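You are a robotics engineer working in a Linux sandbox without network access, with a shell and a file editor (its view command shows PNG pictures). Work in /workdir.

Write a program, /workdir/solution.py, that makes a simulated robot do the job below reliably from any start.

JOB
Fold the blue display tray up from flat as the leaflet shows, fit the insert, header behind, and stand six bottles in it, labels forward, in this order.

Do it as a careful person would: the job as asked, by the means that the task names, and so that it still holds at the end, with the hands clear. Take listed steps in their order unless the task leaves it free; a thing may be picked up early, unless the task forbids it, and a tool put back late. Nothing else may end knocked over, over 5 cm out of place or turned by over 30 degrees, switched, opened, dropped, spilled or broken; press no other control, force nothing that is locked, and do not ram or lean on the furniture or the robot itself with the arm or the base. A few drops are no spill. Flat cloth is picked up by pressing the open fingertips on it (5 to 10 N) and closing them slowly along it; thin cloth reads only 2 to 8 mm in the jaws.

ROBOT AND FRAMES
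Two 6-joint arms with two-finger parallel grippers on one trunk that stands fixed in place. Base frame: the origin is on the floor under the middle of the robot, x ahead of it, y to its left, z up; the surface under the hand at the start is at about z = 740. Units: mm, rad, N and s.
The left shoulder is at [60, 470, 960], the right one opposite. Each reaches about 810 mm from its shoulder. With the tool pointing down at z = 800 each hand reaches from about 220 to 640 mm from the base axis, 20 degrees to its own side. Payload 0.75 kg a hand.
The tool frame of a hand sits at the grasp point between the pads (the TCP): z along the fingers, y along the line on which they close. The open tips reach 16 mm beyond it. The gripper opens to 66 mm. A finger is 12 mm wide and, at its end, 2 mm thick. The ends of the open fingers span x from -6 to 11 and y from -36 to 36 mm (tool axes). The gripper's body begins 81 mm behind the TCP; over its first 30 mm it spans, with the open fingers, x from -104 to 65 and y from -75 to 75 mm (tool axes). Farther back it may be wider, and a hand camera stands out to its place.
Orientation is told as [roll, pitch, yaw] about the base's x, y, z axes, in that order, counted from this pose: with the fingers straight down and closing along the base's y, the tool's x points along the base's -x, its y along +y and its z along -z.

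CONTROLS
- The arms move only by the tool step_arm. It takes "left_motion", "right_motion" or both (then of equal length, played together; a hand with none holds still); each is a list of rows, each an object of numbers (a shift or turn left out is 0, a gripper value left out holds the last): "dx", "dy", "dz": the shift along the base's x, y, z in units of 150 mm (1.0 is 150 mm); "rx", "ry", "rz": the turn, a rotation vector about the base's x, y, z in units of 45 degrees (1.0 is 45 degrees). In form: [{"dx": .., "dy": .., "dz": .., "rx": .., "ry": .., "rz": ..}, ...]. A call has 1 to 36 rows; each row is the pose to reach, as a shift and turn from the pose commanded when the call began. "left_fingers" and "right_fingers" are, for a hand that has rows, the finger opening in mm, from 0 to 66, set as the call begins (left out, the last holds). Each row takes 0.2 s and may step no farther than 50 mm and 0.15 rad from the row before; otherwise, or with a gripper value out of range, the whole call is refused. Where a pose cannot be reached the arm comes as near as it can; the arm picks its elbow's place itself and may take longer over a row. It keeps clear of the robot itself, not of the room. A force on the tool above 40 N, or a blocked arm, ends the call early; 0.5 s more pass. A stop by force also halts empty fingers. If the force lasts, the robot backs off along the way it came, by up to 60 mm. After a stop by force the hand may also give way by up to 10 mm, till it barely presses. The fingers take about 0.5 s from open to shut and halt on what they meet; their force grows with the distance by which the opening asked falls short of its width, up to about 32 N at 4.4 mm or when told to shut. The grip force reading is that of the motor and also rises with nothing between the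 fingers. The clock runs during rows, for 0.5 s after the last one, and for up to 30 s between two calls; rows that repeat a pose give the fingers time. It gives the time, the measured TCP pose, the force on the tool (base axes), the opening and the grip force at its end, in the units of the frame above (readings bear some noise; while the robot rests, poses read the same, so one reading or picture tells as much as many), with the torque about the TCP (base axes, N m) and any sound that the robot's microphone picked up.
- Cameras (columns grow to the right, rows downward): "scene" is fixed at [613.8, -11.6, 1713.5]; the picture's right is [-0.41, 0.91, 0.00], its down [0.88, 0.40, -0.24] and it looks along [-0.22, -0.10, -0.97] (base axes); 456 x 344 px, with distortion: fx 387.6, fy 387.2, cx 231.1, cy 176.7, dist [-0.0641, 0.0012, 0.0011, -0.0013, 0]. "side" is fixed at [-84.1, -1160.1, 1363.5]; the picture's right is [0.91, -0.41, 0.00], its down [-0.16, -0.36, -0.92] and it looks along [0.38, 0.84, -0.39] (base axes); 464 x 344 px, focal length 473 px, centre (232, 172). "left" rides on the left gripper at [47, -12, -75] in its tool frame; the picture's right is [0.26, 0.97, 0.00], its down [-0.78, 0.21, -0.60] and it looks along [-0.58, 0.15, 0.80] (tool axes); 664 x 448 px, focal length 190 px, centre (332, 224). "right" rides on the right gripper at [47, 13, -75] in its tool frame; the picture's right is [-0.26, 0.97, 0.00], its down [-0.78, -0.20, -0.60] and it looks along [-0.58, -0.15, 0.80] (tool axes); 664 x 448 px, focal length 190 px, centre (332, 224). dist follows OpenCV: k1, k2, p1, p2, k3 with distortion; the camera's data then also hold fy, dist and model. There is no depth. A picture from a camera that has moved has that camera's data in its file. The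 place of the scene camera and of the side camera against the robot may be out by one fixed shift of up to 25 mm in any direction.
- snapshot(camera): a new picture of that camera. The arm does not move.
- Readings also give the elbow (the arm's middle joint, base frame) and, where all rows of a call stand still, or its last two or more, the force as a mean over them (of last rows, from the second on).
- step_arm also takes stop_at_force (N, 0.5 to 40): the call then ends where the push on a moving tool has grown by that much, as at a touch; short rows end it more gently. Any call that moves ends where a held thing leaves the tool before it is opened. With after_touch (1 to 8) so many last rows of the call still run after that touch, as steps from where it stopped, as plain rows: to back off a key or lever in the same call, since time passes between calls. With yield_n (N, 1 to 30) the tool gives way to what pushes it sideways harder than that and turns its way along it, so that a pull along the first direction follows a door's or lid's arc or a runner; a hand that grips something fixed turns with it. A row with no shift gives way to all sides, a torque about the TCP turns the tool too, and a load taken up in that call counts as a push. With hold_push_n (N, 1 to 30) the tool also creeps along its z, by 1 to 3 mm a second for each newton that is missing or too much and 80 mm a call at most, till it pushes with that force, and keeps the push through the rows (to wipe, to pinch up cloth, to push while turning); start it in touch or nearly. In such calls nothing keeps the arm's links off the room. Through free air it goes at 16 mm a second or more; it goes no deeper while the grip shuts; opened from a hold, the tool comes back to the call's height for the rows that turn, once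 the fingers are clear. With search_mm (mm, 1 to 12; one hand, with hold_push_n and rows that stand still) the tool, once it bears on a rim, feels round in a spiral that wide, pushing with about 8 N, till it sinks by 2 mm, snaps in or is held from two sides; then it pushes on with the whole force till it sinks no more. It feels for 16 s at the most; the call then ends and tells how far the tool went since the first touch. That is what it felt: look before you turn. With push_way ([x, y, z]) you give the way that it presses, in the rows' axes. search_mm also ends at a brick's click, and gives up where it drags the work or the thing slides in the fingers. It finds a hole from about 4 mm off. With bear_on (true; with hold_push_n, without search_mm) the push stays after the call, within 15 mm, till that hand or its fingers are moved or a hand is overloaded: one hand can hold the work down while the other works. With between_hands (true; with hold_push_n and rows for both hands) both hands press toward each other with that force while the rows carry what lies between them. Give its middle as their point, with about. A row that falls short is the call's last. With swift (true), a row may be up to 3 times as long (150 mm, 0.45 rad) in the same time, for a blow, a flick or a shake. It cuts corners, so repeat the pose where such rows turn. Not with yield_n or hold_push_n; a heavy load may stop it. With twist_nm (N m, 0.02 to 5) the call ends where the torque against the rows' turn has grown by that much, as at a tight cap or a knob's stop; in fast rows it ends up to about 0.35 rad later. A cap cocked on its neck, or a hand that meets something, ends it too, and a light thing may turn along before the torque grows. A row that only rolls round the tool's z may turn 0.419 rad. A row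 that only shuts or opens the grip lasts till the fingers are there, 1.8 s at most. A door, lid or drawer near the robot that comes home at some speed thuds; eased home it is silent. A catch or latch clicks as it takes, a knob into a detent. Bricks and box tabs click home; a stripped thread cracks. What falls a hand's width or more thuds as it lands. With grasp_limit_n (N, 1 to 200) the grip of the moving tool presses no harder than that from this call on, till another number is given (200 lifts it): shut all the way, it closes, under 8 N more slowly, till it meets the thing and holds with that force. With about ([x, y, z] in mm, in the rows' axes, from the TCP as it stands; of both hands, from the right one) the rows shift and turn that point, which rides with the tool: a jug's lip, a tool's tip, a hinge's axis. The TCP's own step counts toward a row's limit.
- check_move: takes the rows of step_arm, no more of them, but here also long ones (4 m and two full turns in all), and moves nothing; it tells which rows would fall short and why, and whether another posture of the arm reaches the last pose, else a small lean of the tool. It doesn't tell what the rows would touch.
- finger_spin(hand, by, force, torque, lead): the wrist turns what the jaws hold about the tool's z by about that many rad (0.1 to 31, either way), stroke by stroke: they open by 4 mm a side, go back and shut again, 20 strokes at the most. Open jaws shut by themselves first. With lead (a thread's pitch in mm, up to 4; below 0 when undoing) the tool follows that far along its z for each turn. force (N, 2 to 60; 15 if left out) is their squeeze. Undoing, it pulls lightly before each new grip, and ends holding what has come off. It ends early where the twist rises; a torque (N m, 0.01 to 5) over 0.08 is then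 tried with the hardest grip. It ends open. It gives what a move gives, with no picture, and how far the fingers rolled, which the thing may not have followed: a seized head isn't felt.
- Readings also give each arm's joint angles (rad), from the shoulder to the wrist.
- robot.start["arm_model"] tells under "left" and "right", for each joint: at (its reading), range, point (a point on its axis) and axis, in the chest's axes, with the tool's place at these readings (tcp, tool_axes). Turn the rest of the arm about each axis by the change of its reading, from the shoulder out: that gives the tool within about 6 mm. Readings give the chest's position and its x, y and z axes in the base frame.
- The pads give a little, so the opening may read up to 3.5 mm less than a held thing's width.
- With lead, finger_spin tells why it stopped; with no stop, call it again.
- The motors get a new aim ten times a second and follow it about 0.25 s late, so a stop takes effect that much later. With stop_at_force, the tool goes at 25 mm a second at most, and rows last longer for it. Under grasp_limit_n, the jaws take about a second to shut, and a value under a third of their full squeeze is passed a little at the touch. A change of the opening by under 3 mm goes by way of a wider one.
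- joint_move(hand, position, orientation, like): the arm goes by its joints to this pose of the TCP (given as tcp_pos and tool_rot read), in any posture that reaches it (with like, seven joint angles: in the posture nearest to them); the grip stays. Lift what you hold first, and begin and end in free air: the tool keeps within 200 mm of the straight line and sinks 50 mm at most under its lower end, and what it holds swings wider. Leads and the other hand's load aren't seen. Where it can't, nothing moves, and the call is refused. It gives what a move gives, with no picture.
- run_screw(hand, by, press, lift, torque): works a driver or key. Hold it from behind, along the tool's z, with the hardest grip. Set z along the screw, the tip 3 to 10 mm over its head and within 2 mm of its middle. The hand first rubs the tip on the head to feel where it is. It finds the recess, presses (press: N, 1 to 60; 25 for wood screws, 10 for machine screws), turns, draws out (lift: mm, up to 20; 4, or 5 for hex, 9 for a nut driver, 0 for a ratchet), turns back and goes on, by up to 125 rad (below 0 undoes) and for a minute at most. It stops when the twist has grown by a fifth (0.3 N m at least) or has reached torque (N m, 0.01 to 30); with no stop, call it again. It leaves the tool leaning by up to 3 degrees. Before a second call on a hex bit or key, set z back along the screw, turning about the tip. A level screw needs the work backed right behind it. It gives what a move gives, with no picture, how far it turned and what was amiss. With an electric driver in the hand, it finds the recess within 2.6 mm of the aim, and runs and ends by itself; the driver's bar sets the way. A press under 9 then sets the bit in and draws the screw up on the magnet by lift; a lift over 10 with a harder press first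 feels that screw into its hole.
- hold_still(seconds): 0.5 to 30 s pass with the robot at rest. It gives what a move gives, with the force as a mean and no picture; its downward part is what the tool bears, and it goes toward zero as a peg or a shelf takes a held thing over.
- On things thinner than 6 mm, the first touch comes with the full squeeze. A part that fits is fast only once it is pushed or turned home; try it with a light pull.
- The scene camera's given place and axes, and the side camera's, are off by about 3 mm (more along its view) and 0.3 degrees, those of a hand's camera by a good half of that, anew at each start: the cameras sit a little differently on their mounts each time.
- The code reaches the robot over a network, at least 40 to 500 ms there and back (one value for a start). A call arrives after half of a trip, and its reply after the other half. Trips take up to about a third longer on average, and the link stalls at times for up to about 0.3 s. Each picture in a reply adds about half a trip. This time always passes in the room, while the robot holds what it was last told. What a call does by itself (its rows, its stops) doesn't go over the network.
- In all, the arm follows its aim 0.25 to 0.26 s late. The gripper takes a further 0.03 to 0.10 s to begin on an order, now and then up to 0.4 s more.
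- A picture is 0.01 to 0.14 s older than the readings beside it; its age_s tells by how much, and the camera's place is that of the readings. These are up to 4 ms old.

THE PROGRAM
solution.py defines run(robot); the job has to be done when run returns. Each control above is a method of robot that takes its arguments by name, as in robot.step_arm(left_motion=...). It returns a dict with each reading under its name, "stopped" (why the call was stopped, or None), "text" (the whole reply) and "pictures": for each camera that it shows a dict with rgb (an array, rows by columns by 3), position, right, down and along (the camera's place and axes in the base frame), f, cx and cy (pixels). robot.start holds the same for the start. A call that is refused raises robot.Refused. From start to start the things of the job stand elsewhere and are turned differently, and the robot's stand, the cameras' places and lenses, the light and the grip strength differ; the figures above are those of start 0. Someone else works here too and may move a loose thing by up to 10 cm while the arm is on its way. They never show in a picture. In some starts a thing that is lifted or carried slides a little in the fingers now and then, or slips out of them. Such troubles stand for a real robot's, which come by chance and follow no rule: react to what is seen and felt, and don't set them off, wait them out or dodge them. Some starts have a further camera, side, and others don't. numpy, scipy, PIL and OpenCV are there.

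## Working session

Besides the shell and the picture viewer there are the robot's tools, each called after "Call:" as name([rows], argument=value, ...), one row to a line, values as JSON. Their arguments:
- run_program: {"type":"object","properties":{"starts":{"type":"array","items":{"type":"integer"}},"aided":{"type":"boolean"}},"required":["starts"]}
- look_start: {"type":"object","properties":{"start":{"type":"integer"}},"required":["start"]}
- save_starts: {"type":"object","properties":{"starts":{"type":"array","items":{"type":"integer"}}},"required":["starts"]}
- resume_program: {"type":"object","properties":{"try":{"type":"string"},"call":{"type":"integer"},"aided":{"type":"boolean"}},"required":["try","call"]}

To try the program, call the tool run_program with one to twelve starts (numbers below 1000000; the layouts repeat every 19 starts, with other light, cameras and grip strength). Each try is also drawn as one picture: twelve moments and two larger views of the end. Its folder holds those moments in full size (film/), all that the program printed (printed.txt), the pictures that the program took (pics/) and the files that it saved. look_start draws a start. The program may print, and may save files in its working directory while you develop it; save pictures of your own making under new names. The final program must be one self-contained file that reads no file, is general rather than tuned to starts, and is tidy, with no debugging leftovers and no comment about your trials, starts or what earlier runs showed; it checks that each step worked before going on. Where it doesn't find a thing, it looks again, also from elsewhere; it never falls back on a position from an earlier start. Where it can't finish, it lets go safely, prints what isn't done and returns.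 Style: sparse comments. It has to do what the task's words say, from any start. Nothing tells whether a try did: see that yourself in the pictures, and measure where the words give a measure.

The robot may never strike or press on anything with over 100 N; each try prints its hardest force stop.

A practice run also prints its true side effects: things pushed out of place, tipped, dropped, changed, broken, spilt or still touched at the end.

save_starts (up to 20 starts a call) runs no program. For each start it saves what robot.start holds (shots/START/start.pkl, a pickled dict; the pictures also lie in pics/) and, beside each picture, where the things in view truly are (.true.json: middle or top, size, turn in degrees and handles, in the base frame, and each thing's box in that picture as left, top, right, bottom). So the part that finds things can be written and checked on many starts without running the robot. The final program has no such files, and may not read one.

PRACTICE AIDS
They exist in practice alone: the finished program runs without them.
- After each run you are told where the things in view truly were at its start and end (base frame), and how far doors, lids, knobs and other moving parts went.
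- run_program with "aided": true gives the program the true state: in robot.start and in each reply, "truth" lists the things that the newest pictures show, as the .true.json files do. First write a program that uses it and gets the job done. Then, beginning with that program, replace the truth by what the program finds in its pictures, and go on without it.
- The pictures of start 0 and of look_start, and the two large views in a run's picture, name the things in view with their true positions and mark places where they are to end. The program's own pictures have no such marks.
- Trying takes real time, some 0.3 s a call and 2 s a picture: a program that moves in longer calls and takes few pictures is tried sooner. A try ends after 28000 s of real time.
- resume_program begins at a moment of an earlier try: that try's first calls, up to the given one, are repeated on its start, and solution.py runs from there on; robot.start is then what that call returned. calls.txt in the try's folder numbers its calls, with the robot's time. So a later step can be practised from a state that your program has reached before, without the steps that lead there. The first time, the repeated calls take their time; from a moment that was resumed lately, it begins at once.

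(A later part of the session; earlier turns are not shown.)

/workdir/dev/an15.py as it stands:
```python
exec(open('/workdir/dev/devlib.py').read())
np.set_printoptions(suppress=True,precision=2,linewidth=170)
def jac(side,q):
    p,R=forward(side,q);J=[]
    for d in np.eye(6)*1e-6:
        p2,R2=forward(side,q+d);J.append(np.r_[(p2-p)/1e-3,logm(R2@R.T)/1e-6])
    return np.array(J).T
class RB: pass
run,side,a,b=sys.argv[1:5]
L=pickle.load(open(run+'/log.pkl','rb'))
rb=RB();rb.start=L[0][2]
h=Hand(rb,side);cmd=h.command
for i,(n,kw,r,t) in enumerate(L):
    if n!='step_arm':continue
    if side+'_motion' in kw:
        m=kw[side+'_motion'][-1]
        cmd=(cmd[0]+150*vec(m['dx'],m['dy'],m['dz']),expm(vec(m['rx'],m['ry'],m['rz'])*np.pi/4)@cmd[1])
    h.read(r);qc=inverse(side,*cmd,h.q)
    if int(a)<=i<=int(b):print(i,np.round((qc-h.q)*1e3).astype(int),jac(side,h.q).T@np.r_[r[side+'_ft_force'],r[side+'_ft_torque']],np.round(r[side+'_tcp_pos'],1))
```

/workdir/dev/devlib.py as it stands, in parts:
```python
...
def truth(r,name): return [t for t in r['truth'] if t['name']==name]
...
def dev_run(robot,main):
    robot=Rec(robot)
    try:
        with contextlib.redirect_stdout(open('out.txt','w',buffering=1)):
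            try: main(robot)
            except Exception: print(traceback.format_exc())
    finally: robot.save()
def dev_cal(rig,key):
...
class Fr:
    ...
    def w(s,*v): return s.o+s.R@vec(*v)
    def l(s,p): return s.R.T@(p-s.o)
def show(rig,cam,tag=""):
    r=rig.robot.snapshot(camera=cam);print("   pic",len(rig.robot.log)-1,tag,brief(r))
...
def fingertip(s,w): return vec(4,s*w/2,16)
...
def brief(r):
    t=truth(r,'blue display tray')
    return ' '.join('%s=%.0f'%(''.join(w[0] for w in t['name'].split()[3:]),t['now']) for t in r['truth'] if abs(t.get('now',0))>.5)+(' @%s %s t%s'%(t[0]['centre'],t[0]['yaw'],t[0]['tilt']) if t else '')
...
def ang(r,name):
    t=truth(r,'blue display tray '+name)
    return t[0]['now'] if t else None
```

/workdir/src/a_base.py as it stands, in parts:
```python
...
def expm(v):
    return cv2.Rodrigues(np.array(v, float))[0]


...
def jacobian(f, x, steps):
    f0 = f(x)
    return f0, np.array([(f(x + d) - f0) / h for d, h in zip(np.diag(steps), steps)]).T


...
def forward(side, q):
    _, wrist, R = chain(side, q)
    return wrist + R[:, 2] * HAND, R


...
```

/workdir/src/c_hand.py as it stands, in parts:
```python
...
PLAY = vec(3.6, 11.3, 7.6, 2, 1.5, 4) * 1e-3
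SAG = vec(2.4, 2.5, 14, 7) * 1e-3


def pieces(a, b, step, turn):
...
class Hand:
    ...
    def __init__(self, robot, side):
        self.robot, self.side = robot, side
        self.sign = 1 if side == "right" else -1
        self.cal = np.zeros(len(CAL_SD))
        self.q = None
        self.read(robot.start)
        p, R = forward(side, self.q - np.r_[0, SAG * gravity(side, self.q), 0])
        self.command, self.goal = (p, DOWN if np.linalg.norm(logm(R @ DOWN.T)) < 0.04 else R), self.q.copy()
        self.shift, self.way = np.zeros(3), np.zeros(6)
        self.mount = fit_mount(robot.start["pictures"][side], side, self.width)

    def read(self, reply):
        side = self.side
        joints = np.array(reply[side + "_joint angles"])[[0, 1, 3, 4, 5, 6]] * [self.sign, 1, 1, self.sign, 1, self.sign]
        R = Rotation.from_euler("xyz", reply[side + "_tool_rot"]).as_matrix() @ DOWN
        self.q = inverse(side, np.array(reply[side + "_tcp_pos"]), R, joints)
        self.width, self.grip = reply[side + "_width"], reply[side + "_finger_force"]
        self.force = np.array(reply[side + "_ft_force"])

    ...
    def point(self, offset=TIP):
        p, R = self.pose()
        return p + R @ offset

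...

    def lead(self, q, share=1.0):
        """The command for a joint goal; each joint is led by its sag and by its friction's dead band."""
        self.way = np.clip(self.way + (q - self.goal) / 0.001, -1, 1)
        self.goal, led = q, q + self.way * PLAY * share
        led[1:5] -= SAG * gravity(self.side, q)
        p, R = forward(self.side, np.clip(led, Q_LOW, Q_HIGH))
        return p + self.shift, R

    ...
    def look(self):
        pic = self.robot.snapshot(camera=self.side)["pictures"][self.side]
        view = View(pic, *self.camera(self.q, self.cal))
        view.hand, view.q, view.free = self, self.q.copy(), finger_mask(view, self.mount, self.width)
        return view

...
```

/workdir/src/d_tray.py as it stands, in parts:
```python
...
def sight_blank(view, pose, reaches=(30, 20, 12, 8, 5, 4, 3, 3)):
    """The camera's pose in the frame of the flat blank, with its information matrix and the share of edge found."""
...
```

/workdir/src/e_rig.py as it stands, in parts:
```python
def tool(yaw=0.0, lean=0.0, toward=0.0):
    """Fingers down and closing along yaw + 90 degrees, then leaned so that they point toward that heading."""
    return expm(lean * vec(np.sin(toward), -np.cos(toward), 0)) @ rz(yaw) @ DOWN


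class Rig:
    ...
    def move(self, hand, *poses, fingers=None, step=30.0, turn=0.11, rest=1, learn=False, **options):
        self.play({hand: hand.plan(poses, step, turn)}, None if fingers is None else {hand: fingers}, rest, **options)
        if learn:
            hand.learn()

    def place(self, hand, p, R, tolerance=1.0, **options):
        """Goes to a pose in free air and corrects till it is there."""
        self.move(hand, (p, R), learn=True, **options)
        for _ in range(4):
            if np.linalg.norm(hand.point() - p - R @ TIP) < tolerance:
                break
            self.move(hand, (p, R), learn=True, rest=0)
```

```bash
cd /workdir; cut -c1-150 runs/007_start3/out.txt | head -12; python3 dev/an15.py runs/007_start3 right 1 12; python3 dev/an15.py runs/010_start3 right 3 14
```

```text
down in tool [47.9 -0.  87.8] placed [0.2 0.2 9.9] [-2.2 -1.5  0.8]
   4 [-1.8 -2.3  2.5] [ 1.  -1.9  3.9]
   1 [-1.5 -2.1  2.3] [-11.2 -12.9  19.4]
   -2 [-1.2 -2.   2.3] [-17.6 -18.5  31.1]
   !! 12 stopped in row 2 (right hand): the force on the tool passed its limit at 49 N (the readings are from after the stop); the commanded pose is n
   -5 [-3.2  1.2  2.7] [-0.2  2.3  1.7]
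   !! 13 None ['stops so far: 1, the hardest at 49 N']
   !! 14 None ['stops so far: 1, the hardest at 49 N']
Traceback (most recent call last):
  File "<string>", line 27, in dev_run
  File "solution.py", line 12, in main
    rig.place(R,P+[0,0,10]-Rr@TIP,Rr);print('down in tool',Rr.T@[0,0,-1]*100,'placed',R.point()-P,R.shift)
1 [  0 -14 -17  -1  10   6] [ 0.25 -0.68 -0.7   0.11 -0.17  0.02] [ 281.4  -62.1 1025.3]
2 [-2 -9 -3 -3  8  0] [-0.27 -0.75 -0.95 -0.08 -0.25  0.05] [ 340.8 -207.1  856.2]
3 [  7  -7   1  18   5 -10] [-0.17 -0.79 -0.74 -0.05  0.09  0.02] [ 340.2 -207.4  793.6]
4 [  2  -6 -11 -14   3  18] [-0.07 -0.1   0.82  0.08 -0.04  0.01] [ 340.7 -204.7  767.2]
5 [-4 -7 -7 10  4 -2] [ 0.54 -0.99 -0.42 -0.03 -0.11  0.02] [ 342.6 -204.   767.1]
6 [  1 -17   4  33   4 -26] [-0.06  0.28 -0.04 -0.   -0.06  0.01] [ 341.1 -206.4  765.8]
7 [  6 -28  -7  31   3 -22] [-0.13  0.47  0.57  0.02 -0.06 -0.02] [ 342.7 -204.1  767.2]
8 [  6 -32  10  24   3 -14] [-0.06 -0.01 -1.03 -0.09  0.16 -0.02] [ 341.4 -204.8  766.5]
9 [  6 -10   1   8   3  -4] [-0.81 -1.29 -0.41  0.03  0.56  0.02] [ 339.6 -206.9  759.2]
10 [ 7  0 -9 -8  7 17] [-0.58 -3.58  4.12  0.26  0.08 -0.11] [ 339.9 -206.6  759.1]
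11 [  8  10 -16  -2   8   6] [-0.51 -6.18  5.68  0.43 -0.02 -0.09] [ 340.1 -206.4  759.1]
12 [ -1  21 -14 -61  15  68] [ 0.68 -0.97 -1.07 -0.1  -0.07  0.01] [ 338.2 -203.3  759.5]
3 [  1 -15   6  -2  -9   4] [-0.56 -0.19  0.04 -0.21  0.18 -0.02] [415.7 -92.8 762.2]
4 [  6 -41  13  -3 -15   6] [-0.28  0.23 -0.88 -0.12 -0.81  0.  ] [414.9 -92.9 761.6]
5 [ 4 -8  2 -3 -3  5] [ 0.   -1.05 -0.69 -0.03 -0.11  0.02] [414.2 -92.3 757.5]
6 [ 5 -4  0 -4 -8  6] [-0.52 -3.25 -0.88 -0.24  0.54  0.13] [414.  -92.5 755.9]
7 [ -6 -10  -2  -2  -6   7] [ 0.48 -2.13  0.76  0.07  1.35  0.09] [417.6 -89.3 755.9]
8 [ -5 -10  -1  -4  -5   6] [ 0.45 -2.63 -0.29 -0.04  0.81  0.02] [417.9 -89.1 755.9]
10 [-6 -7 -8 -4  1  3] [ 0.56 -2.27  0.87  0.07  1.59  0.06] [419.3 -88.6 757.5]
12 [-10  -5 -14   6   9  -4] [ 0.58 -1.56  0.41  0.09  0.96 -0.02] [419.9 -88.4 758.6]
14 [ -8  -5 -14  -3   2   2] [ 0.81 -1.09  1.02  0.17  1.39  0.04] [421.6 -89.  760.8]
```

```bash
cd /workdir; python3 - <<'E'
s=open('src/c_hand.py').read()
s=s.replace("""SAG = vec(2.4, 2.5, 14, 7) * 1e-3
""","""SAG = vec(2.4, 2.5, 14, 7) * 1e-3
GIVE = vec(4, 4, 4, 8, 4, 8) * 1e-3
""")
s=s.replace("""        self.shift, self.way = np.zeros(3), np.zeros(6)
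""","""        self.shift, self.way = np.zeros(3), np.zeros(6)
        self.push, self.contact = np.zeros(3), TIP
""")
s=s.replace("""        self.goal, led = q, q + self.way * PLAY * share
""","""        self.goal, torque = q, self.torques(q)
        loaded = np.minimum(abs(torque) / 0.5, 1)
        self.way = self.way * (1 - loaded) + np.sign(torque) * loaded
        led = q + self.way * PLAY * share + torque * GIVE
""")
s=s.replace("""    def lead(self""","""    def torques(self, q):
        \"\"\"What the joints must add (N m) for the hand to push with the force wanted.\"\"\"
        def work(q):
            p, R = forward(self.side, q)
            return (p + R @ self.contact) @ self.push / 1000
        return jacobian(work, q, np.full(6, 1e-5))[1] if self.push.any() else np.zeros(6)

    def lead(self""")
open('src/c_hand.py','w').write(s)
E
cat > solution.py <<'E'
exec(open('/workdir/dev/devlib.py').read())
def run(robot): dev_run(robot,main)
def main(robot):
    rig=Rig(robot);L,R=rig.hands
    pose=dev_cal(rig,3);F=Fr(pose)
    rig.move(R,(vec(330,-230,950),DOWN))
    Rl=tool(-.85,.4,-.85);p=F.w(-65,20,0)
    rig.move(L,(p+[0,0,200],Rl),fingers=0);rig.place(L,p+[0,0,12]-Rl@TIP,Rl)
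    for f in (0,4,8,14):
        L.push=vec(0,0,-f);rig.move(L,(p+[0,0,4]-Rl@TIP,Rl));print('L',f,F.l(L.point()),L.force)
    hd=F.yaw+np.pi/2;w=40
    for lean in (.12,.35,.6,.85):
        Rr=tool(hd+np.pi/2,lean,hd);tip=fingertip(1,w);R.contact=tip;z0=2.4*np.sin(lean)+.2
        def at(y,z): return F.w(50,y,z+z0)-Rr@tip,Rr
        R.push=vec(0,0,0)
        rig.move(R,at(-120,50),fingers=w,learn=True)
        rig.place(R,*at(-110,8));show(rig,'right',lean)
        for y,z,fy,fz in ((-110,0,0,2),(-106,0,2,2),(-104,0,4,2),(-104,0,7,2),(-104,0,7,0),(-104,1,7,0),(-104,2,7,0),(-104,4,5,0),(-103,7,5,0),(-102,15,3,0)):
            R.push=F.R@vec(0,fy,-fz)
            rig.move(R,at(y,z),step=3);print(lean,y,z,fy,fz,F.l(R.point(tip))-[0,0,z0],R.width,F.R.T@R.force,ang(rig.reply,'front wall'),truth(rig.reply,'blue display tray')[0]['centre'])
            if z==15 or (fy,fz)==(7,2): show(rig,'right')
        R.push=vec(0,0,0)
        rig.move(R,at(-125,15));print('released',ang(rig.reply,'front wall'))
        if ang(rig.reply,'front wall')>3: break
E
```

```text
(no output)
```

Call:
run_program(starts=[3], aided=true)

```text
start 3: the program ran to its end; ended at 85 s after 85 calls; force stops 0; side effects: dp tray is still touched; picture: runs/012_start3/film.png
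truly, at the start (base frame, mm): blue display tray middle [487.0, -71.0, 741.0], turned -87.0 degrees; white display insert middle [516.0, -433.0, 802.0], turned 2.0 degrees; syrup bottle middle [324.0, 217.0, 788.0], turned -32.0 degrees; syrup bottle middle [388.0, 225.0, 788.0], turned -173.0 degrees; syrup bottle middle [580.0, 168.0, 788.0], turned -96.0 degrees; syrup bottle middle [357.0, 319.0, 788.0], turned 163.0 degrees; syrup bottle middle [515.0, 201.0, 788.0], turned -149.0 degrees; syrup bottle middle [532.0, 288.0, 788.0], turned 38.0 degrees; blue display tray front wall middle [404.0, -74.0, 741.0], turned to -0.0 degrees (shut 90.0, open 0.0); blue display tray left front ear middle [401.0, 39.0, 741.0], turned to -0.0 degrees (shut 90.0, open 0.0); blue display tray right front ear middle [411.0, -188.0, 741.0], turned to 0.0 degrees (shut 90.0, open 0.0); blue display tray left inner wall middle [479.0, 95.0, 741.0], turned to -0.0 degrees (shut 90.0, open 0.0); blue display tray left outer wall middle [481.0, 44.0, 741.0], turned to 0.0 degrees (shut 90.0, open 0.0); blue display tray left wall top middle [480.0, 70.0, 741.0], turned to -0.0 degrees (shut 90.0, open 0.0); blue display tray right outer wall middle [492.0, -185.0, 741.0], turned to 0.0 degrees (shut 90.0, open 0.0); blue display tray right wall top middle [493.0, -211.0, 741.0], turned to -0.0 degrees (shut 90.0, open 0.0)
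truly, at the end (base frame, mm): blue display tray middle [488.0, -71.0, 741.0], turned -86.0 degrees; white display insert middle [516.0, -433.0, 802.0], turned 2.0 degrees; syrup bottle middle [324.0, 217.0, 788.0], turned -32.0 degrees; syrup bottle middle [388.0, 225.0, 788.0], turned -173.0 degrees; syrup bottle middle [580.0, 168.0, 788.0], turned -96.0 degrees; syrup bottle middle [357.0, 319.0, 788.0], turned 163.0 degrees; syrup bottle middle [515.0, 201.0, 788.0], turned -149.0 degrees; syrup bottle middle [532.0, 288.0, 788.0], turned 38.0 degrees; blue display tray left outer wall middle [481.0, 43.0, 741.0], turned to 0.0 degrees (shut 90.0, open 0.0); blue display tray front wall middle [406.0, -77.0, 741.0], turned to 0.0 degrees (shut 90.0, open 0.0); blue display tray left wall top middle [479.0, 69.0, 741.0], turned to -0.0 degrees (shut 90.0, open 0.0); blue display tray left back ear middle [561.0, 48.0, 741.0], turned to 0.0 degrees (shut 90.0, open 0.0); blue display tray back wall middle [570.0, -66.0, 741.0], turned to 0.0 degrees (shut 90.0, open 0.0); blue display tray right front ear middle [416.0, -190.0, 741.0], turned to 0.0 degrees (shut 90.0, open 0.0); blue display tray left inner wall middle [477.0, 94.0, 741.0], turned to -0.0 degrees (shut 90.0, open 0.0); blue display tray left front ear middle [400.0, 37.0, 741.0], turned to 0.0 degrees (shut 90.0, open 0.0)
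truly, parts that move: blue display tray front wall turns from 90 (shut) to 0 (open) degrees: -0 at the start, -0 to 0.1 on the way, 0 at the end; blue display tray left front ear turns from 90 (shut) to 0 (open) degrees: -0 at the start, -0 to -0 on the way, 0 at the end; blue display tray right front ear turns from 90 (shut) to 0 (open) degrees: 0 at the start, 0 to 0 on the way, 0 at the end; blue display tray left inner wall turns from 90 (shut) to 0 (open) degrees: -0 at the start, -0 to -0 on the way, -0 at the end; blue display tray left outer wall turns from 90 (shut) to 0 (open) degrees: 0 at the start, 0 to 0 on the way, 0 at the end; blue display tray left wall top turns from 90 (shut) to 0 (open) degrees: -0 at the start, -0 to -0 on the way, -0 at the end; blue display tray right outer wall turns from 90 (shut) to 0 (open) degrees: 0 at the start, 0 to 0.4 on the way, 0.4 at the end; blue display tray right wall top turns from 90 (shut) to 0 (open) degrees: -0 at the start, -0 to -0 on the way, -0 at the end
```

```bash
cd /workdir; ./o; ./sheet -s 0.6
```

```text
== /workdir/runs/012_start3
L 0 [-64.9  19.8   4.6] [-0.5  1.7  2.5]
L 4 [-64.8  19.8   4.4] [ 2.  -1.   5.2]
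L 8 [-64.9  19.8   4.1] [ 1.4  0.2 10. ]
L 14 [-64.6  19.9   3.6] [ 0.3  1.1 16.6]
   pic 18 0.12  @[486.0, -71.0, 741.0] -87.0 t0
0.12 -110 0 0 2 [  51.6 -111.3   -0.1] 40.2 [ 1.4 -0.7  9.2] 0.0 [486.0, -71.0, 741.0]
0.12 -106 0 2 2 [  51.3 -110.8   -0.1] 40.7 [ 6.3 -8.7  5.6] 0.0 [486.0, -71.0, 741.0]
0.12 -104 0 4 2 [  50.1 -104.8   -0. ] 40.3 [ 4.7 -5.5  2.2] 0.0 [486.0, -71.0, 741.0]
0.12 -104 0 7 2 [  50.2 -104.4   -0. ] 40.3 [ 0.7 -3.3 -1.1] 0.1 [487.0, -71.0, 741.0]
   pic 23   @[487.0, -71.0, 741.0] -87.0 t0
0.12 -104 0 7 0 [ 50.1 -98.8   4.6] 40.0 [-1.1  1.  -1.9] 0.0 [488.0, -71.0, 741.0]
0.12 -104 1 7 0 [ 50.  -98.5   4.9] 40.0 [-0.6  0.6 -2.4] 0.0 [488.0, -71.0, 741.0]
0.12 -104 2 7 0 [ 49.7 -98.3   5. ] 40.0 [-0.  -0.4 -2.5] 0.0 [488.0, -71.0, 741.0]
0.12 -104 4 5 0 [ 50.5 -98.9   5.2] 40.0 [-0.4 -0.5 -3.3] 0.0 [488.0, -71.0, 741.0]
0.12 -103 7 5 0 [ 49.5 -98.    8.4] 40.0 [-0.8  0.2 -1.9] 0.0 [488.0, -71.0, 741.0]
0.12 -102 15 3 0 [ 50.7 -98.6  16.1] 40.0 [ 0.1  0.1 -3.2] 0.0 [488.0, -71.0, 741.0]
   pic 30   @[488.0, -71.0, 741.0] -87.0 t0
released 0.0
   pic 34 0.35  @[488.0, -71.0, 741.0] -87.0 t0
0.35 -110 0 0 2 [  51.5 -111.    -0.1] 39.8 [ 1.9 -1.8  9.2] 0.0 [488.0, -71.0, 741.0]
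0.35 -106 0 2 2 [  51.1 -110.6   -0. ] 40.7 [ 6.9 -8.7  9.4] 0.0 [487.0, -71.0, 741.0]
0.35 -104 0 4 2 [  49.5 -103.4   -0.2] 40.0 [ 3.7 -3.4  2.6] 0.0 [488.0, -71.0, 741.0]
0.35 -104 0 7 2 [  48.3 -102.7    0.2] 40.4 [ 1.9 -4.2  0.8] 0.0 [488.0, -71.0, 741.0]
   pic 39   @[488.0, -71.0, 741.0] -87.0 t0
0.35 -104 0 7 0 [  47.8 -102.6    0.4] 40.2 [ 0.2 -2.2 -2.4] 0.0 [488.0, -71.0, 741.0]
0.35 -104 1 7 0 [  48.  -100.6    2.7] 40.0 [ 0.1 -0.5 -2.5] -0.0 [488.0, -71.0, 741.0]
0.35 -104 2 7 0 [ 48.  -98.8   4.6] 40.0 [-0.9 -0.4 -2.6] -0.0 [488.0, -71.0, 741.0]
0.35 -104 4 5 0 [ 47.1 -98.    7.4] 40.0 [-2.7  2.2 -3.3] -0.0 [488.0, -71.0, 741.0]
0.35 -103 7 5 0 [ 47.3 -98.3   9.6] 40.0 [-0.3  0.4 -2.5] -0.0 [488.0, -71.0, 741.0]
0.35 -102 15 3 0 [  49.8 -100.    15.7] 40.0 [-0.1 -0.5 -3.5] 0.0 [488.0, -71.0, 741.0]
   pic 46   @[488.0, -71.0, 741.0] -86.0 t0
released 0.0
   pic 52 0.6  @[488.0, -71.0, 741.0] -86.0 t0
0.6 -110 0 0 2 [  54.  -111.2   -0. ] 40.3 [ 1.1 -2.6  6. ] 0.0 [488.0, -71.0, 741.0]
0.6 -106 0 2 2 [  52.2 -105.9   -0.2] 39.8 [ 1.9 -1.3  1.8] 0.0 [488.0, -71.0, 741.0]
0.6 -104 0 4 2 [  53.4 -102.6    0.5] 40.2 [ 3.1 -3.2  2.2] 0.0 [488.0, -71.0, 741.0]
0.6 -104 0 7 2 [  53.6 -102.3    0.4] 40.4 [ 2.5 -4.7  0.9] 0.0 [488.0, -71.0, 741.0]
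   pic 57   @[488.0, -71.0, 741.0] -86.0 t0
0.6 -104 0 7 0 [ 51.8 -96.1   5.1] 40.2 [ 0.1  0.5 -2.3] -0.0 [488.0, -71.0, 741.0]
0.6 -104 1 7 0 [ 50.9 -95.9   7. ] 40.2 [-0.5  0.5 -2.1] -0.0 [488.0, -71.0, 741.0]
0.6 -104 2 7 0 [ 51.1 -95.5   7.2] 40.2 [-0.8  0.1 -2.6] -0.0 [488.0, -71.0, 741.0]
0.6 -104 4 5 0 [ 50.5 -95.4   8.3] 40.2 [-0.5  1.4 -3.4] -0.0 [488.0, -71.0, 741.0]
0.6 -103 7 5 0 [ 50.5 -95.4  11.2] 40.2 [-0.4  1.3 -1.8] -0.0 [488.0, -71.0, 741.0]
0.6 -102 15 3 0 [ 49.2 -94.5  20.4] 40.2 [-1.7  1.5 -2.3] 0.0 [488.0, -71.0, 741.0]
   pic 64   @[488.0, -71.0, 741.0] -86.0 t0
released 0.0
   pic 72 0.85  @[488.0, -71.0, 741.0] -86.0 t0
0.85 -110 0 0 2 [  54.2 -112.4   -0.2] 39.5 [ 4.5 -6.6 10.7] 0.0 [488.0, -71.0, 741.0]
0.85 -106 0 2 2 [  50.2 -109.5    0.1] 40.0 [ 6.4 -7.   9. ] 0.0 [488.0, -71.0, 741.0]
0.85 -104 0 4 2 [  48.5 -107.7   -0. ] 40.0 [ 4.9 -8.4  8.8] 0.0 [488.0, -71.0, 741.0]
0.85 -104 0 7 2 [  51.  -101.9    0.2] 40.0 [ 3.6 -2.8  2.1] 0.0 [488.0, -71.0, 741.0]
   pic 77   @[488.0, -71.0, 741.0] -86.0 t0
0.85 -104 0 7 0 [  50.  -101.5    0.7] 40.1 [-0.3 -3.  -2.3] -0.0 [488.0, -71.0, 741.0]
0.85 -104 1 7 0 [ 50.4 -98.2   4.5] 40.0 [-0.1 -0.4 -1.6] -0.0 [488.0, -71.0, 741.0]
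0.85 -104 2 7 0 [ 50.3 -98.    5.1] 40.0 [ 0.8  0.1 -2.7] -0.0 [488.0, -71.0, 741.0]
0.85 -104 4 5 0 [ 49.4 -97.7   7.6] 40.0 [-1.   1.6 -2.6] 0.0 [488.0, -71.0, 741.0]
0.85 -103 7 5 0 [ 48.8 -97.2  10.7] 40.0 [ 0.   0.4 -1.6] 0.0 [488.0, -71.0, 741.0]
0.85 -102 15 3 0 [ 47.7 -97.6  18.6] 40.0 [-1.7  0.7 -2.3] 0.0 [488.0, -71.0, 741.0]
   pic 84   @[488.0, -71.0, 741.0] -86.0 t0
released 0.0
```

```bash
cd /workdir; cat >> dev/devlib.py <<'E'
def refit(h,pose):
    v=h.look();s=sight_blank(v,pose,(12,8,5,4,3,3))
    if s is None: return pose
    M=v.R@s[1].T;yaw=np.arctan2(M[1,0],M[0,0])
    tip=h.point();local=s[0]+s[1]@v.R.T@(tip-v.p)
    print('   seen',len(h.robot.log)-1,round(s[3],2),'tip z %.2f read %.2f'%(local[2],tip[2]-TABLE),brief(h.robot.last))
    return vec(*(tip-rz(yaw)@local)[:2],yaw)
E
cat > solution.py <<'E'
exec(open('/workdir/dev/devlib.py').read())
def run(robot): dev_run(robot,main)
def main(robot):
    rig=Rig(robot);L,R=rig.hands
    pose=dev_cal(rig,3);F=Fr(pose)
    rig.move(R,(vec(330,-230,950),DOWN))
    Rl=tool(-.85,.4,-.85);p=F.w(-65,20,0)
    rig.move(L,(p+[0,0,200],Rl),fingers=0);rig.place(L,p+[0,0,12]-Rl@TIP,Rl)
    for f in (0,10):
        L.push=vec(0,0,-f);rig.move(L,(p+[0,0,4]-Rl@TIP,Rl))
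    hd=F.yaw+np.pi/2;w=60
    for lean,lim in ((.12,1),(.12,2.5),(.35,1),(.35,2.5)):
        Rr=tool(hd+np.pi/2,lean,hd);tip=fingertip(1,w);R.contact=tip;z0=2.4*np.sin(lean)+.2
        def at(y,z): return F.w(50,y,z+z0)-Rr@tip,Rr
        def say(t): print(lean,lim,t,F.l(R.point(fingertip(1,R.width)))-[0,0,z0],R.width,R.grip,F.R.T@R.force,ang(rig.reply,'front wall'))
        R.push=vec(0,0,0)
        rig.move(R,at(-120,50),fingers=w,learn=True,grasp_limit_n=200)
        rig.place(R,*at(-108,8));pose=refit(R,pose);F=Fr(pose)
        rig.move(R,at(-108,-.5));say('down')
        rig.move(R,at(-108,-.5),fingers=44,grasp_limit_n=lim,rest=6);say('close');pose=refit(R,pose);F=Fr(pose);say('seen')
        for z in (1,3,6,10):
            rig.move(R,at(-108,z),step=3);say(z)
        show(rig,'right')
        rig.move(R,at(-125,15));print('released',ang(rig.reply,'front wall'))
        if ang(rig.reply,'front wall')>3: break
E
```

```text
(no output)
```

Call:
run_program(starts=[3], aided=true)

```text
start 3: the program ran to its end; ended at 76 s after 66 calls; force stops 0; side effects: dp tray is still touched; picture: runs/013_start3/film.png
truly, at the start (base frame, mm): blue display tray middle [487.0, -71.0, 741.0], turned -87.0 degrees; white display insert middle [516.0, -433.0, 802.0], turned 2.0 degrees; syrup bottle middle [324.0, 217.0, 788.0], turned -32.0 degrees; syrup bottle middle [388.0, 225.0, 788.0], turned -173.0 degrees; syrup bottle middle [580.0, 168.0, 788.0], turned -96.0 degrees; syrup bottle middle [357.0, 319.0, 788.0], turned 163.0 degrees; syrup bottle middle [515.0, 201.0, 788.0], turned -149.0 degrees; syrup bottle middle [532.0, 288.0, 788.0], turned 38.0 degrees; blue display tray front wall middle [404.0, -74.0, 741.0], turned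 to -0.0 degrees (shut 90.0, open 0.0); blue display tray left front ear middle [401.0, 39.0, 741.0], turned to -0.0 degrees (shut 90.0, open 0.0); blue display tray right front ear middle [411.0, -188.0, 741.0], turned to 0.0 degrees (shut 90.0, open 0.0); blue display tray left inner wall middle [479.0, 95.0, 741.0], turned to -0.0 degrees (shut 90.0, open 0.0); blue display tray left outer wall middle [481.0, 44.0, 741.0], turned to 0.0 degrees (shut 90.0, open 0.0); blue display tray left wall top middle [480.0, 70.0, 741.0], turned to -0.0 degrees (shut 90.0, open 0.0); blue display tray right outer wall middle [492.0, -185.0, 741.0], turned to 0.0 degrees (shut 90.0, open 0.0); blue display tray right wall top middle [493.0, -211.0, 741.0], turned to -0.0 degrees (shut 90.0, open 0.0)
truly, at the end (base frame, mm): blue display tray middle [493.0, -70.0, 741.0], turned -83.0 degrees; white display insert middle [516.0, -433.0, 802.0], turned 2.0 degrees; syrup bottle middle [324.0, 217.0, 788.0], turned -32.0 degrees; syrup bottle middle [388.0, 225.0, 788.0], turned -173.0 degrees; syrup bottle middle [580.0, 168.0, 788.0], turned -96.0 degrees; syrup bottle middle [357.0, 319.0, 788.0], turned 163.0 degrees; syrup bottle middle [515.0, 201.0, 788.0], turned -149.0 degrees; syrup bottle middle [532.0, 288.0, 788.0], turned 38.0 degrees; blue display tray left outer wall middle [479.0, 43.0, 741.0], turned to 0.1 degrees (shut 90.0, open 0.0); blue display tray front wall middle [411.0, -80.0, 741.0], turned to -0.0 degrees (shut 90.0, open 0.0); blue display tray left wall top middle [476.0, 69.0, 741.0], turned to -0.0 degrees (shut 90.0, open 0.0); blue display tray right front ear middle [427.0, -193.0, 741.0], turned to 0.3 degrees (shut 90.0, open 0.0);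 blue display tray left back ear middle [559.0, 52.0, 741.0], turned to 0.1 degrees (shut 90.0, open 0.0); blue display tray back wall middle [574.0, -61.0, 741.0], turned to 0.1 degrees (shut 90.0, open 0.0); blue display tray left inner wall middle [473.0, 94.0, 741.0], turned to -0.0 degrees (shut 90.0, open 0.0); blue display tray left front ear middle [399.0, 33.0, 741.0], turned to 0.2 degrees (shut 90.0, open 0.0)
truly, parts that move: blue display tray front wall turns from 90 (shut) to 0 (open) degrees: -0 at the start, -0 to 0.3 on the way, -0 at the end; blue display tray left front ear turns from 90 (shut) to 0 (open) degrees: -0 at the start, -0 to 0.2 on the way, 0.2 at the end; blue display tray right front ear turns from 90 (shut) to 0 (open) degrees: 0 at the start, 0 to 0.4 on the way, 0.3 at the end; blue display tray left inner wall turns from 90 (shut) to 0 (open) degrees: -0 at the start, -0 to -0 on the way, -0 at the end; blue display tray left outer wall turns from 90 (shut) to 0 (open) degrees: 0 at the start, 0 to 0.1 on the way, 0.1 at the end; blue display tray left wall top turns from 90 (shut) to 0 (open) degrees: -0 at the start, -0 to -0 on the way, -0 at the end; blue display tray right outer wall turns from 90 (shut) to 0 (open) degrees: 0 at the start, 0 to 0.3 on the way, 0.3 at the end; blue display tray right wall top turns from 90 (shut) to 0 (open) degrees: -0 at the start, -0 to -0 on the way, -0 at the end
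```

```bash
cd /workdir; ./o; ./sheet -s 0.6
```

```text
== /workdir/runs/013_start3
   seen 13 0.84 tip z 11.32 read 11.49  @[486.0, -71.0, 741.0] -87.0 t0
0.12 1 down [  49.5 -108.2    0.3] 59.8 0.1 [ 1.1 -1.2  1.5] 0.0
0.12 1 close [  47.  -104.    -0.2] 44.4 0.7 [-0.1 -1.1  6. ] -0.0
   seen 16 0.93 tip z 3.34 read 2.88  @[488.0, -70.0, 741.0] -87.0 t0
0.12 1 seen [  47.  -105.8   -0.2] 44.4 0.7 [-0.1 -1.1  6. ] -0.0
0.12 1 1 [  47.  -105.4    0.8] 44.2 1.3 [ 3.  -6.   1.6] 0.0
0.12 1 3 [  48.  -102.8    3.3] 44.1 0.1 [ 0.5 -0.9 -1.4] -0.0
0.12 1 6 [  47.7 -101.1    5.6] 44.1 0.1 [ 0.3 -0.  -3. ] -0.0
0.12 1 10 [  46.7 -100.1    9.4] 44.1 0.1 [-0.4  0.9 -2.6] 0.0
   pic 21   @[488.0, -70.0, 741.0] -87.0 t0
released 0.0
   seen 29 0.85 tip z 13.06 read 13.11  @[488.0, -70.0, 741.0] -87.0 t0
0.12 2.5 down [  48.7 -106.8   -0.2] 60.2 0.1 [-1.5  0.1 10.7] 0.0
0.12 2.5 close [  48.6 -106.5    0.2] 50.5 1.8 [-0.  -3.2 12.4] 0.0
   seen 32 0.87 tip z 3.89 read 3.47  @[487.0, -70.0, 741.0] -87.0 t0
0.12 2.5 seen [  51.8 -106.4    0.2] 50.5 1.8 [-0.  -3.2 12.4] 0.0
0.12 2.5 1 [  51.8 -106.3    0.2] 50.1 2.0 [ 4.9 -7.2  7.7] 0.0
0.12 2.5 3 [  49.1 -102.7    1. ] 43.5 0.5 [ 1.5 -3.  -1.2] 0.3
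0.12 2.5 6 [  49.6 -103.     1.4] 43.6 0.3 [ 1.3 -2.7 -2.2] 0.3
0.12 2.5 10 [  49.2 -101.7    5.9] 43.2 0.0 [-0.1  0.1 -2.6] 0.3
   pic 37   @[490.0, -70.0, 741.0] -85.0 t0
released 0.3
   seen 44 0.86 tip z 19.82 read 20.03  @[489.0, -70.0, 741.0] -85.0 t0
0.35 1 down [  49.7 -107.4    0.7] 60.5 0.0 [-0.9  0.5  2. ] 0.3
0.35 1 close [  51.7 -100.3    1.9] 43.7 0.1 [-0.7 -0.5  1.1] 0.0
   seen 47 0.88 tip z 10.12 read 10.42  @[491.0, -70.0, 741.0] -84.0 t0
0.35 1 seen [  49.5 -102.6    1.9] 43.7 0.1 [-0.7 -0.5  1.1] 0.0
0.35 1 1 [  52.  -101.4    3.1] 43.7 0.0 [-1.7  0.9 -3.5] -0.0
0.35 1 3 [  52.  -101.5    4. ] 43.7 0.1 [-1.3  0.5 -1.9] -0.0
0.35 1 6 [  51.8 -101.2    7.5] 43.7 0.0 [-1.7  2.7 -2.8] -0.0
0.35 1 10 [  52.4 -101.2   11.5] 43.7 0.1 [-2.   2.5 -2.7] -0.0
   pic 52   @[491.0, -70.0, 741.0] -84.0 t0
released -0.0
   seen 57 0.85 tip z 18.75 read 19.16  @[491.0, -70.0, 741.0] -84.0 t0
0.35 2.5 down [  52.  -107.4    1.1] 59.6 0.0 [0.1 0.6 1.4] -0.0
0.35 2.5 close [  51.6 -103.1    1.2] 43.9 0.0 [ 1.2 -1.3  0.9] -0.0
   seen 60 0.9 tip z 9.13 read 9.60  @[493.0, -70.0, 741.0] -83.0 t0
0.35 2.5 seen [  49.1 -106.     1.2] 43.9 0.0 [ 1.1 -1.4  0.9] -0.0
0.35 2.5 1 [  51.3 -101.2    3.7] 43.9 0.0 [-0.9  0.5 -2.4] -0.0
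0.35 2.5 3 [  50.  -100.1    6.9] 43.9 0.0 [-1.5  1.  -2.4] -0.0
0.35 2.5 6 [ 49.6 -99.8  10.2] 43.9 0.0 [-3.   1.9 -2.4] -0.0
0.35 2.5 10 [ 50.  -99.9  13.7] 43.9 0.0 [-2.9  0.6 -2.2] -0.0
   pic 65   @[493.0, -70.0, 741.0] -83.0 t0
released -0.0
```

```bash
cd /workdir; cat > solution.py <<'E'
exec(open('/workdir/dev/devlib.py').read())
def run(robot): dev_run(robot,main)
def main(robot):
    rig=Rig(robot);L,R=rig.hands
    pose=dev_cal(rig,3);F=Fr(pose)
    rig.move(L,(vec(330,330,1000),DOWN))
    def at(y,z,roll,w,x=20):
        Rr=expm(-F.R[:,0]*roll)@tool(F.yaw+np.pi)
        return F.w(x,y,z)-Rr@fingertip(-1,w),Rr
    def say(t): print(lim,t,F.l(R.point(fingertip(1,R.width))),F.l(R.point(fingertip(-1,R.width))),R.width,R.grip,F.R.T@R.force,ang(rig.reply,'front wall'))
    y=-42.5
    for lim in (5,9,14):
        R.push=vec(0,0,0)
        rig.move(R,at(y,40,-.015,66),fingers=66,learn=True,grasp_limit_n=200)
        rig.move(R,at(y,10,-.015,66),learn=True);pose=refit(R,pose);F=Fr(pose)
        rig.place(R,*at(y,6,-.015,66));say('hover')
        R.contact=fingertip(-1,64);R.push=vec(0,0,-20)
        rig.move(R,at(y,1.3,-.015,66));say('down')
        rig.move(R,at(y,1.3,-.015,64),fingers=52,grasp_limit_n=lim,rest=6);say('close');pose=refit(R,pose);F2=Fr(pose);print('   true outer',F2.l(R.point(fingertip(1,R.width))))
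        for roll in (-.005,.005,.02,.04,.08,.16):
            rig.move(R,at(y,1.3,roll,R.width));say(roll)
            if R.width<54:break
        show(rig,'right')
        if ang(rig.reply,'front wall')>3: break
        R.push=vec(0,0,0);rig.move(R,at(y,20,0,64));F=F2
E
```

```text
(no output)
```

Call:
run_program(starts=[3], aided=true)

```text
start 3: the program ran to its end; ended at 44 s after 42 calls; force stops 0; side effects: none; picture: runs/014_start3/film.png
truly, at the start (base frame, mm): blue display tray middle [487.0, -71.0, 741.0], turned -87.0 degrees; white display insert middle [516.0, -433.0, 802.0], turned 2.0 degrees; syrup bottle middle [324.0, 217.0, 788.0], turned -32.0 degrees; syrup bottle middle [388.0, 225.0, 788.0], turned -173.0 degrees; syrup bottle middle [580.0, 168.0, 788.0], turned -96.0 degrees; syrup bottle middle [357.0, 319.0, 788.0], turned 163.0 degrees; syrup bottle middle [515.0, 201.0, 788.0], turned -149.0 degrees; syrup bottle middle [532.0, 288.0, 788.0], turned 38.0 degrees; blue display tray front wall middle [404.0, -74.0, 741.0], turned to -0.0 degrees (shut 90.0, open 0.0); blue display tray left front ear middle [401.0, 39.0, 741.0], turned to -0.0 degrees (shut 90.0, open 0.0); blue display tray right front ear middle [411.0, -188.0, 741.0], turned to 0.0 degrees (shut 90.0, open 0.0); blue display tray left inner wall middle [479.0, 95.0, 741.0], turned to -0.0 degrees (shut 90.0, open 0.0); blue display tray left outer wall middle [481.0, 44.0, 741.0], turned to 0.0 degrees (shut 90.0, open 0.0); blue display tray left wall top middle [480.0, 70.0, 741.0], turned to -0.0 degrees (shut 90.0, open 0.0); blue display tray right outer wall middle [492.0, -185.0, 741.0], turned to 0.0 degrees (shut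 90.0, open 0.0); blue display tray right wall top middle [493.0, -211.0, 741.0], turned to -0.0 degrees (shut 90.0, open 0.0)
truly, at the end (base frame, mm): blue display tray middle [477.0, -75.0, 741.0], turned -88.0 degrees; white display insert middle [516.0, -433.0, 802.0], turned 2.0 degrees; syrup bottle middle [324.0, 217.0, 788.0], turned -32.0 degrees; syrup bottle middle [388.0, 225.0, 788.0], turned -173.0 degrees; syrup bottle middle [580.0, 168.0, 788.0], turned -96.0 degrees; syrup bottle middle [357.0, 319.0, 788.0], turned 163.0 degrees; syrup bottle middle [515.0, 201.0, 788.0], turned -149.0 degrees; syrup bottle middle [532.0, 288.0, 788.0], turned 38.0 degrees; blue display tray front wall middle [395.0, -79.0, 741.0], turned to 0.3 degrees (shut 90.0, open 0.0); blue display tray right front ear middle [401.0, -192.0, 741.0], turned to 0.0 degrees (shut 90.0, open 0.0); blue display tray right outer wall middle [481.0, -190.0, 741.0], turned to 0.6 degrees (shut 90.0, open 0.0); blue display tray left front ear middle [392.0, 35.0, 741.0], turned to 0.1 degrees (shut 90.0, open 0.0); blue display tray right wall top middle [483.0, -215.0, 742.0], turned to -0.0 degrees (shut 90.0, open 0.0); blue display tray left outer wall middle [472.0, 39.0, 741.0], turned to 0.1 degrees (shut 90.0, open 0.0); blue display tray back wall middle [559.0, -72.0, 741.0], turned to -0.0 degrees (shut 90.0, open 0.0); blue display tray right inner wall middle [484.0, -241.0, 742.0], turned to -0.0 degrees (shut 90.0, open 0.0)
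truly, parts that move: blue display tray front wall turns from 90 (shut) to 0 (open) degrees: -0 at the start, -0 to 2 on the way, 0.3 at the end; blue display tray left front ear turns from 90 (shut) to 0 (open) degrees: -0 at the start, -0 to 0.1 on the way, 0.1 at the end; blue display tray right front ear turns from 90 (shut) to 0 (open) degrees: 0 at the start, 0 to 0 on the way, 0 at the end; blue display tray left inner wall turns from 90 (shut) to 0 (open) degrees: -0 at the start, -0 to -0 on the way, -0 at the end; blue display tray left outer wall turns from 90 (shut) to 0 (open) degrees: 0 at the start, 0 to 0.2 on the way, 0.1 at the end; blue display tray left wall top turns from 90 (shut) to 0 (open) degrees: -0 at the start, -0 to -0 on the way, -0 at the end; blue display tray right outer wall turns from 90 (shut) to 0 (open) degrees: 0 at the start, 0 to 0.6 on the way, 0.6 at the end; blue display tray right wall top turns from 90 (shut) to 0 (open) degrees: -0 at the start, -0 to -0 on the way, -0 at the end
```

```bash
cd /workdir; ./o; ./sheet -s 0.6
```

```text
== /workdir/runs/014_start3
   seen 4 0.98 tip z 9.22 read 8.90  @[487.0, -71.0, 741.0] -87.0 t0
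5 hover [  20.9 -108.4    5.3] [ 20.7 -42.5   6.2] 66.0 0.1 [ 0.5 -1.1  1.6] -0.0
5 down [  22.3 -108.8    1.6] [ 22.1 -43.2   2.3] 65.6 0.0 [ 1.4  0.1 24.7] 0.0
5 close [  22.3 -105.4    1.8] [ 22.  -43.7   2.4] 61.7 6.8 [ 3.8 -3.4 23.5] 0.2
   seen 8 0.96 tip z 1.72 read 2.07  @[486.0, -71.0, 741.0] -87.0 t0
   true outer [  21.3 -105.4    1.8]
5 -0.005 [  22.2 -105.3    2.2] [ 21.9 -43.6   2.4] 61.7 6.2 [ 5.4 -5.8 26.4] 0.6
5 0.005 [ 22.2 -97.9   2.7] [ 21.9 -44.4   2.4] 53.5 0.1 [ 2.4 -1.3 23.9] 0.0
   pic 11   @[486.0, -71.0, 741.0] -87.0 t0
   seen 15 0.98 tip z 12.56 read 12.78  @[483.0, -72.0, 741.0] -87.0 t0
9 hover [  21.1 -107.9    4.4] [ 20.5 -42.3   5.1] 65.6 0.0 [-4.3  4.3 -1.5] 0.1
9 down [  22.7 -109.5    1.7] [ 22.4 -44.    2.1] 65.5 0.0 [ 3.6 -3.6 24.2] 0.1
9 close [  22.6 -106.     1.7] [ 22.5 -44.7   2.4] 61.3 5.4 [ 3.4 -3.6 25. ] 0.1
   seen 23 0.98 tip z 1.89 read 2.05  @[482.0, -73.0, 741.0] -87.0 t0
   true outer [  22.5 -105.6    1.7]
9 -0.005 [  22.7 -106.1    2. ] [ 22.4 -44.8   2.3] 61.3 5.8 [ 3.4 -4.  23.3] 0.1
9 0.005 [  23.  -101.6    2.9] [ 22.6 -45.4   2.4] 56.2 0.1 [ 1.9 -1.  23.6] 0.1
9 0.02 [ 22.8 -99.1   3.5] [ 22.4 -45.8   2.4] 53.3 0.3 [ 1.7 -2.1 22. ] 0.1
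   pic 27   @[481.0, -73.0, 741.0] -88.0 t0
   seen 31 0.95 tip z 11.23 read 11.18  @[479.0, -75.0, 741.0] -88.0 t0
14 hover [  20.  -108.     5.9] [ 19.6 -42.    6.8] 66.0 0.2 [-4.7  4.3 -2. ] 0.1
14 down [  24.1 -110.3    1.8] [ 23.9 -45.3   2.2] 65.0 0.1 [ 3.4 -4.6 27.1] 0.1
14 close [  24.  -105.4    2.1] [ 23.8 -45.7   2.5] 59.7 13.3 [ 3.3 -4.8 27.9] 0.3
   seen 37 0.96 tip z 1.97 read 2.31  @[478.0, -75.0, 741.0] -88.0 t0
   true outer [  24.  -105.3    2.1]
14 -0.005 [  23.9 -105.3    2.9] [ 23.7 -45.7   2.5] 59.6 12.7 [ 6.6 -7.7 27.4] 1.2
14 0.005 [  23.9 -105.2    3.3] [ 23.7 -45.6   2.3] 59.6 12.5 [ 6.2 -8.  28.1] 2.0
14 0.02 [ 23.8 -98.2   3.4] [ 23.5 -46.2   2.2] 52.1 0.1 [ 2.  -2.  26.6] 0.3
   pic 41  row=1 @[478.0, -75.0, 741.0] -88.0 t0
```

```bash
cd /workdir; python3 - <<'E'
s=open('solution.py').read()
a=s.index("    for lim in")
s=s[:a]+'''    for lim in (9,14,6):
        R.push=vec(0,0,0)
        rig.move(R,at(y,40,-.03,66),fingers=66,learn=True,grasp_limit_n=200)
        rig.move(R,at(y,10,-.03,66),learn=True);pose=refit(R,pose);F=Fr(pose)
        rig.place(R,*at(y,6,-.03,66));say('hover')
        R.contact=fingertip(-1,64);R.push=vec(0,0,-18)
        for roll in (-.025,-.033,-.04,-.05,-.035) if lim==9 else (-.035,):
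            rig.move(R,at(y,2.3,roll,66));say(('down',roll))
        rig.move(R,at(y,2.3,-.035,64),fingers=40,grasp_limit_n=lim,rest=6);say('close');pose=refit(R,pose);F2=Fr(pose);print('   true outer',F2.l(R.point(fingertip(1,R.width))))
        for roll in (-.02,0,.02,.05,.1,.16,.24,.32):
            rig.move(R,at(y,2.3,roll,R.width),turn=.02);say(roll)
            if R.width<54:break
        show(rig,'right')
        if ang(rig.reply,'front wall')>5: break
        R.push=vec(0,0,0);rig.move(R,at(y,20,0,64));F=F2
'''
open('solution.py','w').write(s)
E
```

```text
(no output)
```

Call:
run_program(starts=[3], aided=true)

```text
start 3: the program ran to its end; ended at 60 s after 55 calls; force stops 0; side effects: none; picture: runs/015_start3/film.png
truly, at the start (base frame, mm): blue display tray middle [487.0, -71.0, 741.0], turned -87.0 degrees; white display insert middle [516.0, -433.0, 802.0], turned 2.0 degrees; syrup bottle middle [324.0, 217.0, 788.0], turned -32.0 degrees; syrup bottle middle [388.0, 225.0, 788.0], turned -173.0 degrees; syrup bottle middle [580.0, 168.0, 788.0], turned -96.0 degrees; syrup bottle middle [357.0, 319.0, 788.0], turned 163.0 degrees; syrup bottle middle [515.0, 201.0, 788.0], turned -149.0 degrees; syrup bottle middle [532.0, 288.0, 788.0], turned 38.0 degrees; blue display tray front wall middle [404.0, -74.0, 741.0], turned to -0.0 degrees (shut 90.0, open 0.0); blue display tray left front ear middle [401.0, 39.0, 741.0], turned to -0.0 degrees (shut 90.0, open 0.0); blue display tray right front ear middle [411.0, -188.0, 741.0], turned to 0.0 degrees (shut 90.0, open 0.0); blue display tray left inner wall middle [479.0, 95.0, 741.0], turned to -0.0 degrees (shut 90.0, open 0.0); blue display tray left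 outer wall middle [481.0, 44.0, 741.0], turned to 0.0 degrees (shut 90.0, open 0.0); blue display tray left wall top middle [480.0, 70.0, 741.0], turned to -0.0 degrees (shut 90.0, open 0.0); blue display tray right outer wall middle [492.0, -185.0, 741.0], turned to 0.0 degrees (shut 90.0, open 0.0); blue display tray right wall top middle [493.0, -211.0, 741.0], turned to -0.0 degrees (shut 90.0, open 0.0)
truly, at the end (base frame, mm): blue display tray middle [465.0, -79.0, 741.0], turned -88.0 degrees; white display insert middle [516.0, -433.0, 802.0], turned 2.0 degrees; syrup bottle middle [324.0, 217.0, 788.0], turned -32.0 degrees; syrup bottle middle [388.0, 225.0, 788.0], turned -173.0 degrees; syrup bottle middle [580.0, 168.0, 788.0], turned -96.0 degrees; syrup bottle middle [357.0, 319.0, 788.0], turned 163.0 degrees; syrup bottle middle [515.0, 201.0, 788.0], turned -149.0 degrees; syrup bottle middle [532.0, 288.0, 788.0], turned 38.0 degrees; blue display tray front wall middle [382.0, -81.0, 741.0], turned to 1.0 degrees (shut 90.0, open 0.0); blue display tray right front ear middle [388.0, -195.0, 741.0], turned to 0.0 degrees (shut 90.0, open 0.0); blue display tray right outer wall middle [468.0, -193.0, 741.0], turned to 0.2 degrees (shut 90.0, open 0.0); blue display tray left front ear middle [380.0, 32.0, 742.0], turned to 0.3 degrees (shut 90.0, open 0.0); blue display tray left outer wall middle [461.0, 36.0, 741.0], turned to 0.2 degrees (shut 90.0, open 0.0); blue display tray right wall top middle [469.0, -219.0, 741.0], turned to -0.0 degrees (shut 90.0, open 0.0); blue display tray back wall middle [547.0, -76.0, 741.0], turned to 0.0 degrees (shut 90.0, open 0.0); blue display tray left wall top middle [460.0, 62.0, 741.0], turned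 to -0.0 degrees (shut 90.0, open 0.0)
truly, parts that move: blue display tray front wall turns from 90 (shut) to 0 (open) degrees: -0 at the start, -0 to 10 on the way, 1 at the end; blue display tray left front ear turns from 90 (shut) to 0 (open) degrees: -0 at the start, -0 to 0.3 on the way, 0.3 at the end; blue display tray right front ear turns from 90 (shut) to 0 (open) degrees: 0 at the start, 0 to 0 on the way, 0 at the end; blue display tray left inner wall turns from 90 (shut) to 0 (open) degrees: -0 at the start, -0 to -0 on the way, -0 at the end; blue display tray left outer wall turns from 90 (shut) to 0 (open) degrees: 0 at the start, 0 to 0.3 on the way, 0.2 at the end; blue display tray left wall top turns from 90 (shut) to 0 (open) degrees: -0 at the start, -0 to -0 on the way, -0 at the end; blue display tray right outer wall turns from 90 (shut) to 0 (open) degrees: 0 at the start, 0 to 0.3 on the way, 0.2 at the end; blue display tray right wall top turns from 90 (shut) to 0 (open) degrees: -0 at the start, -0 to -0 on the way, -0 at the end
```

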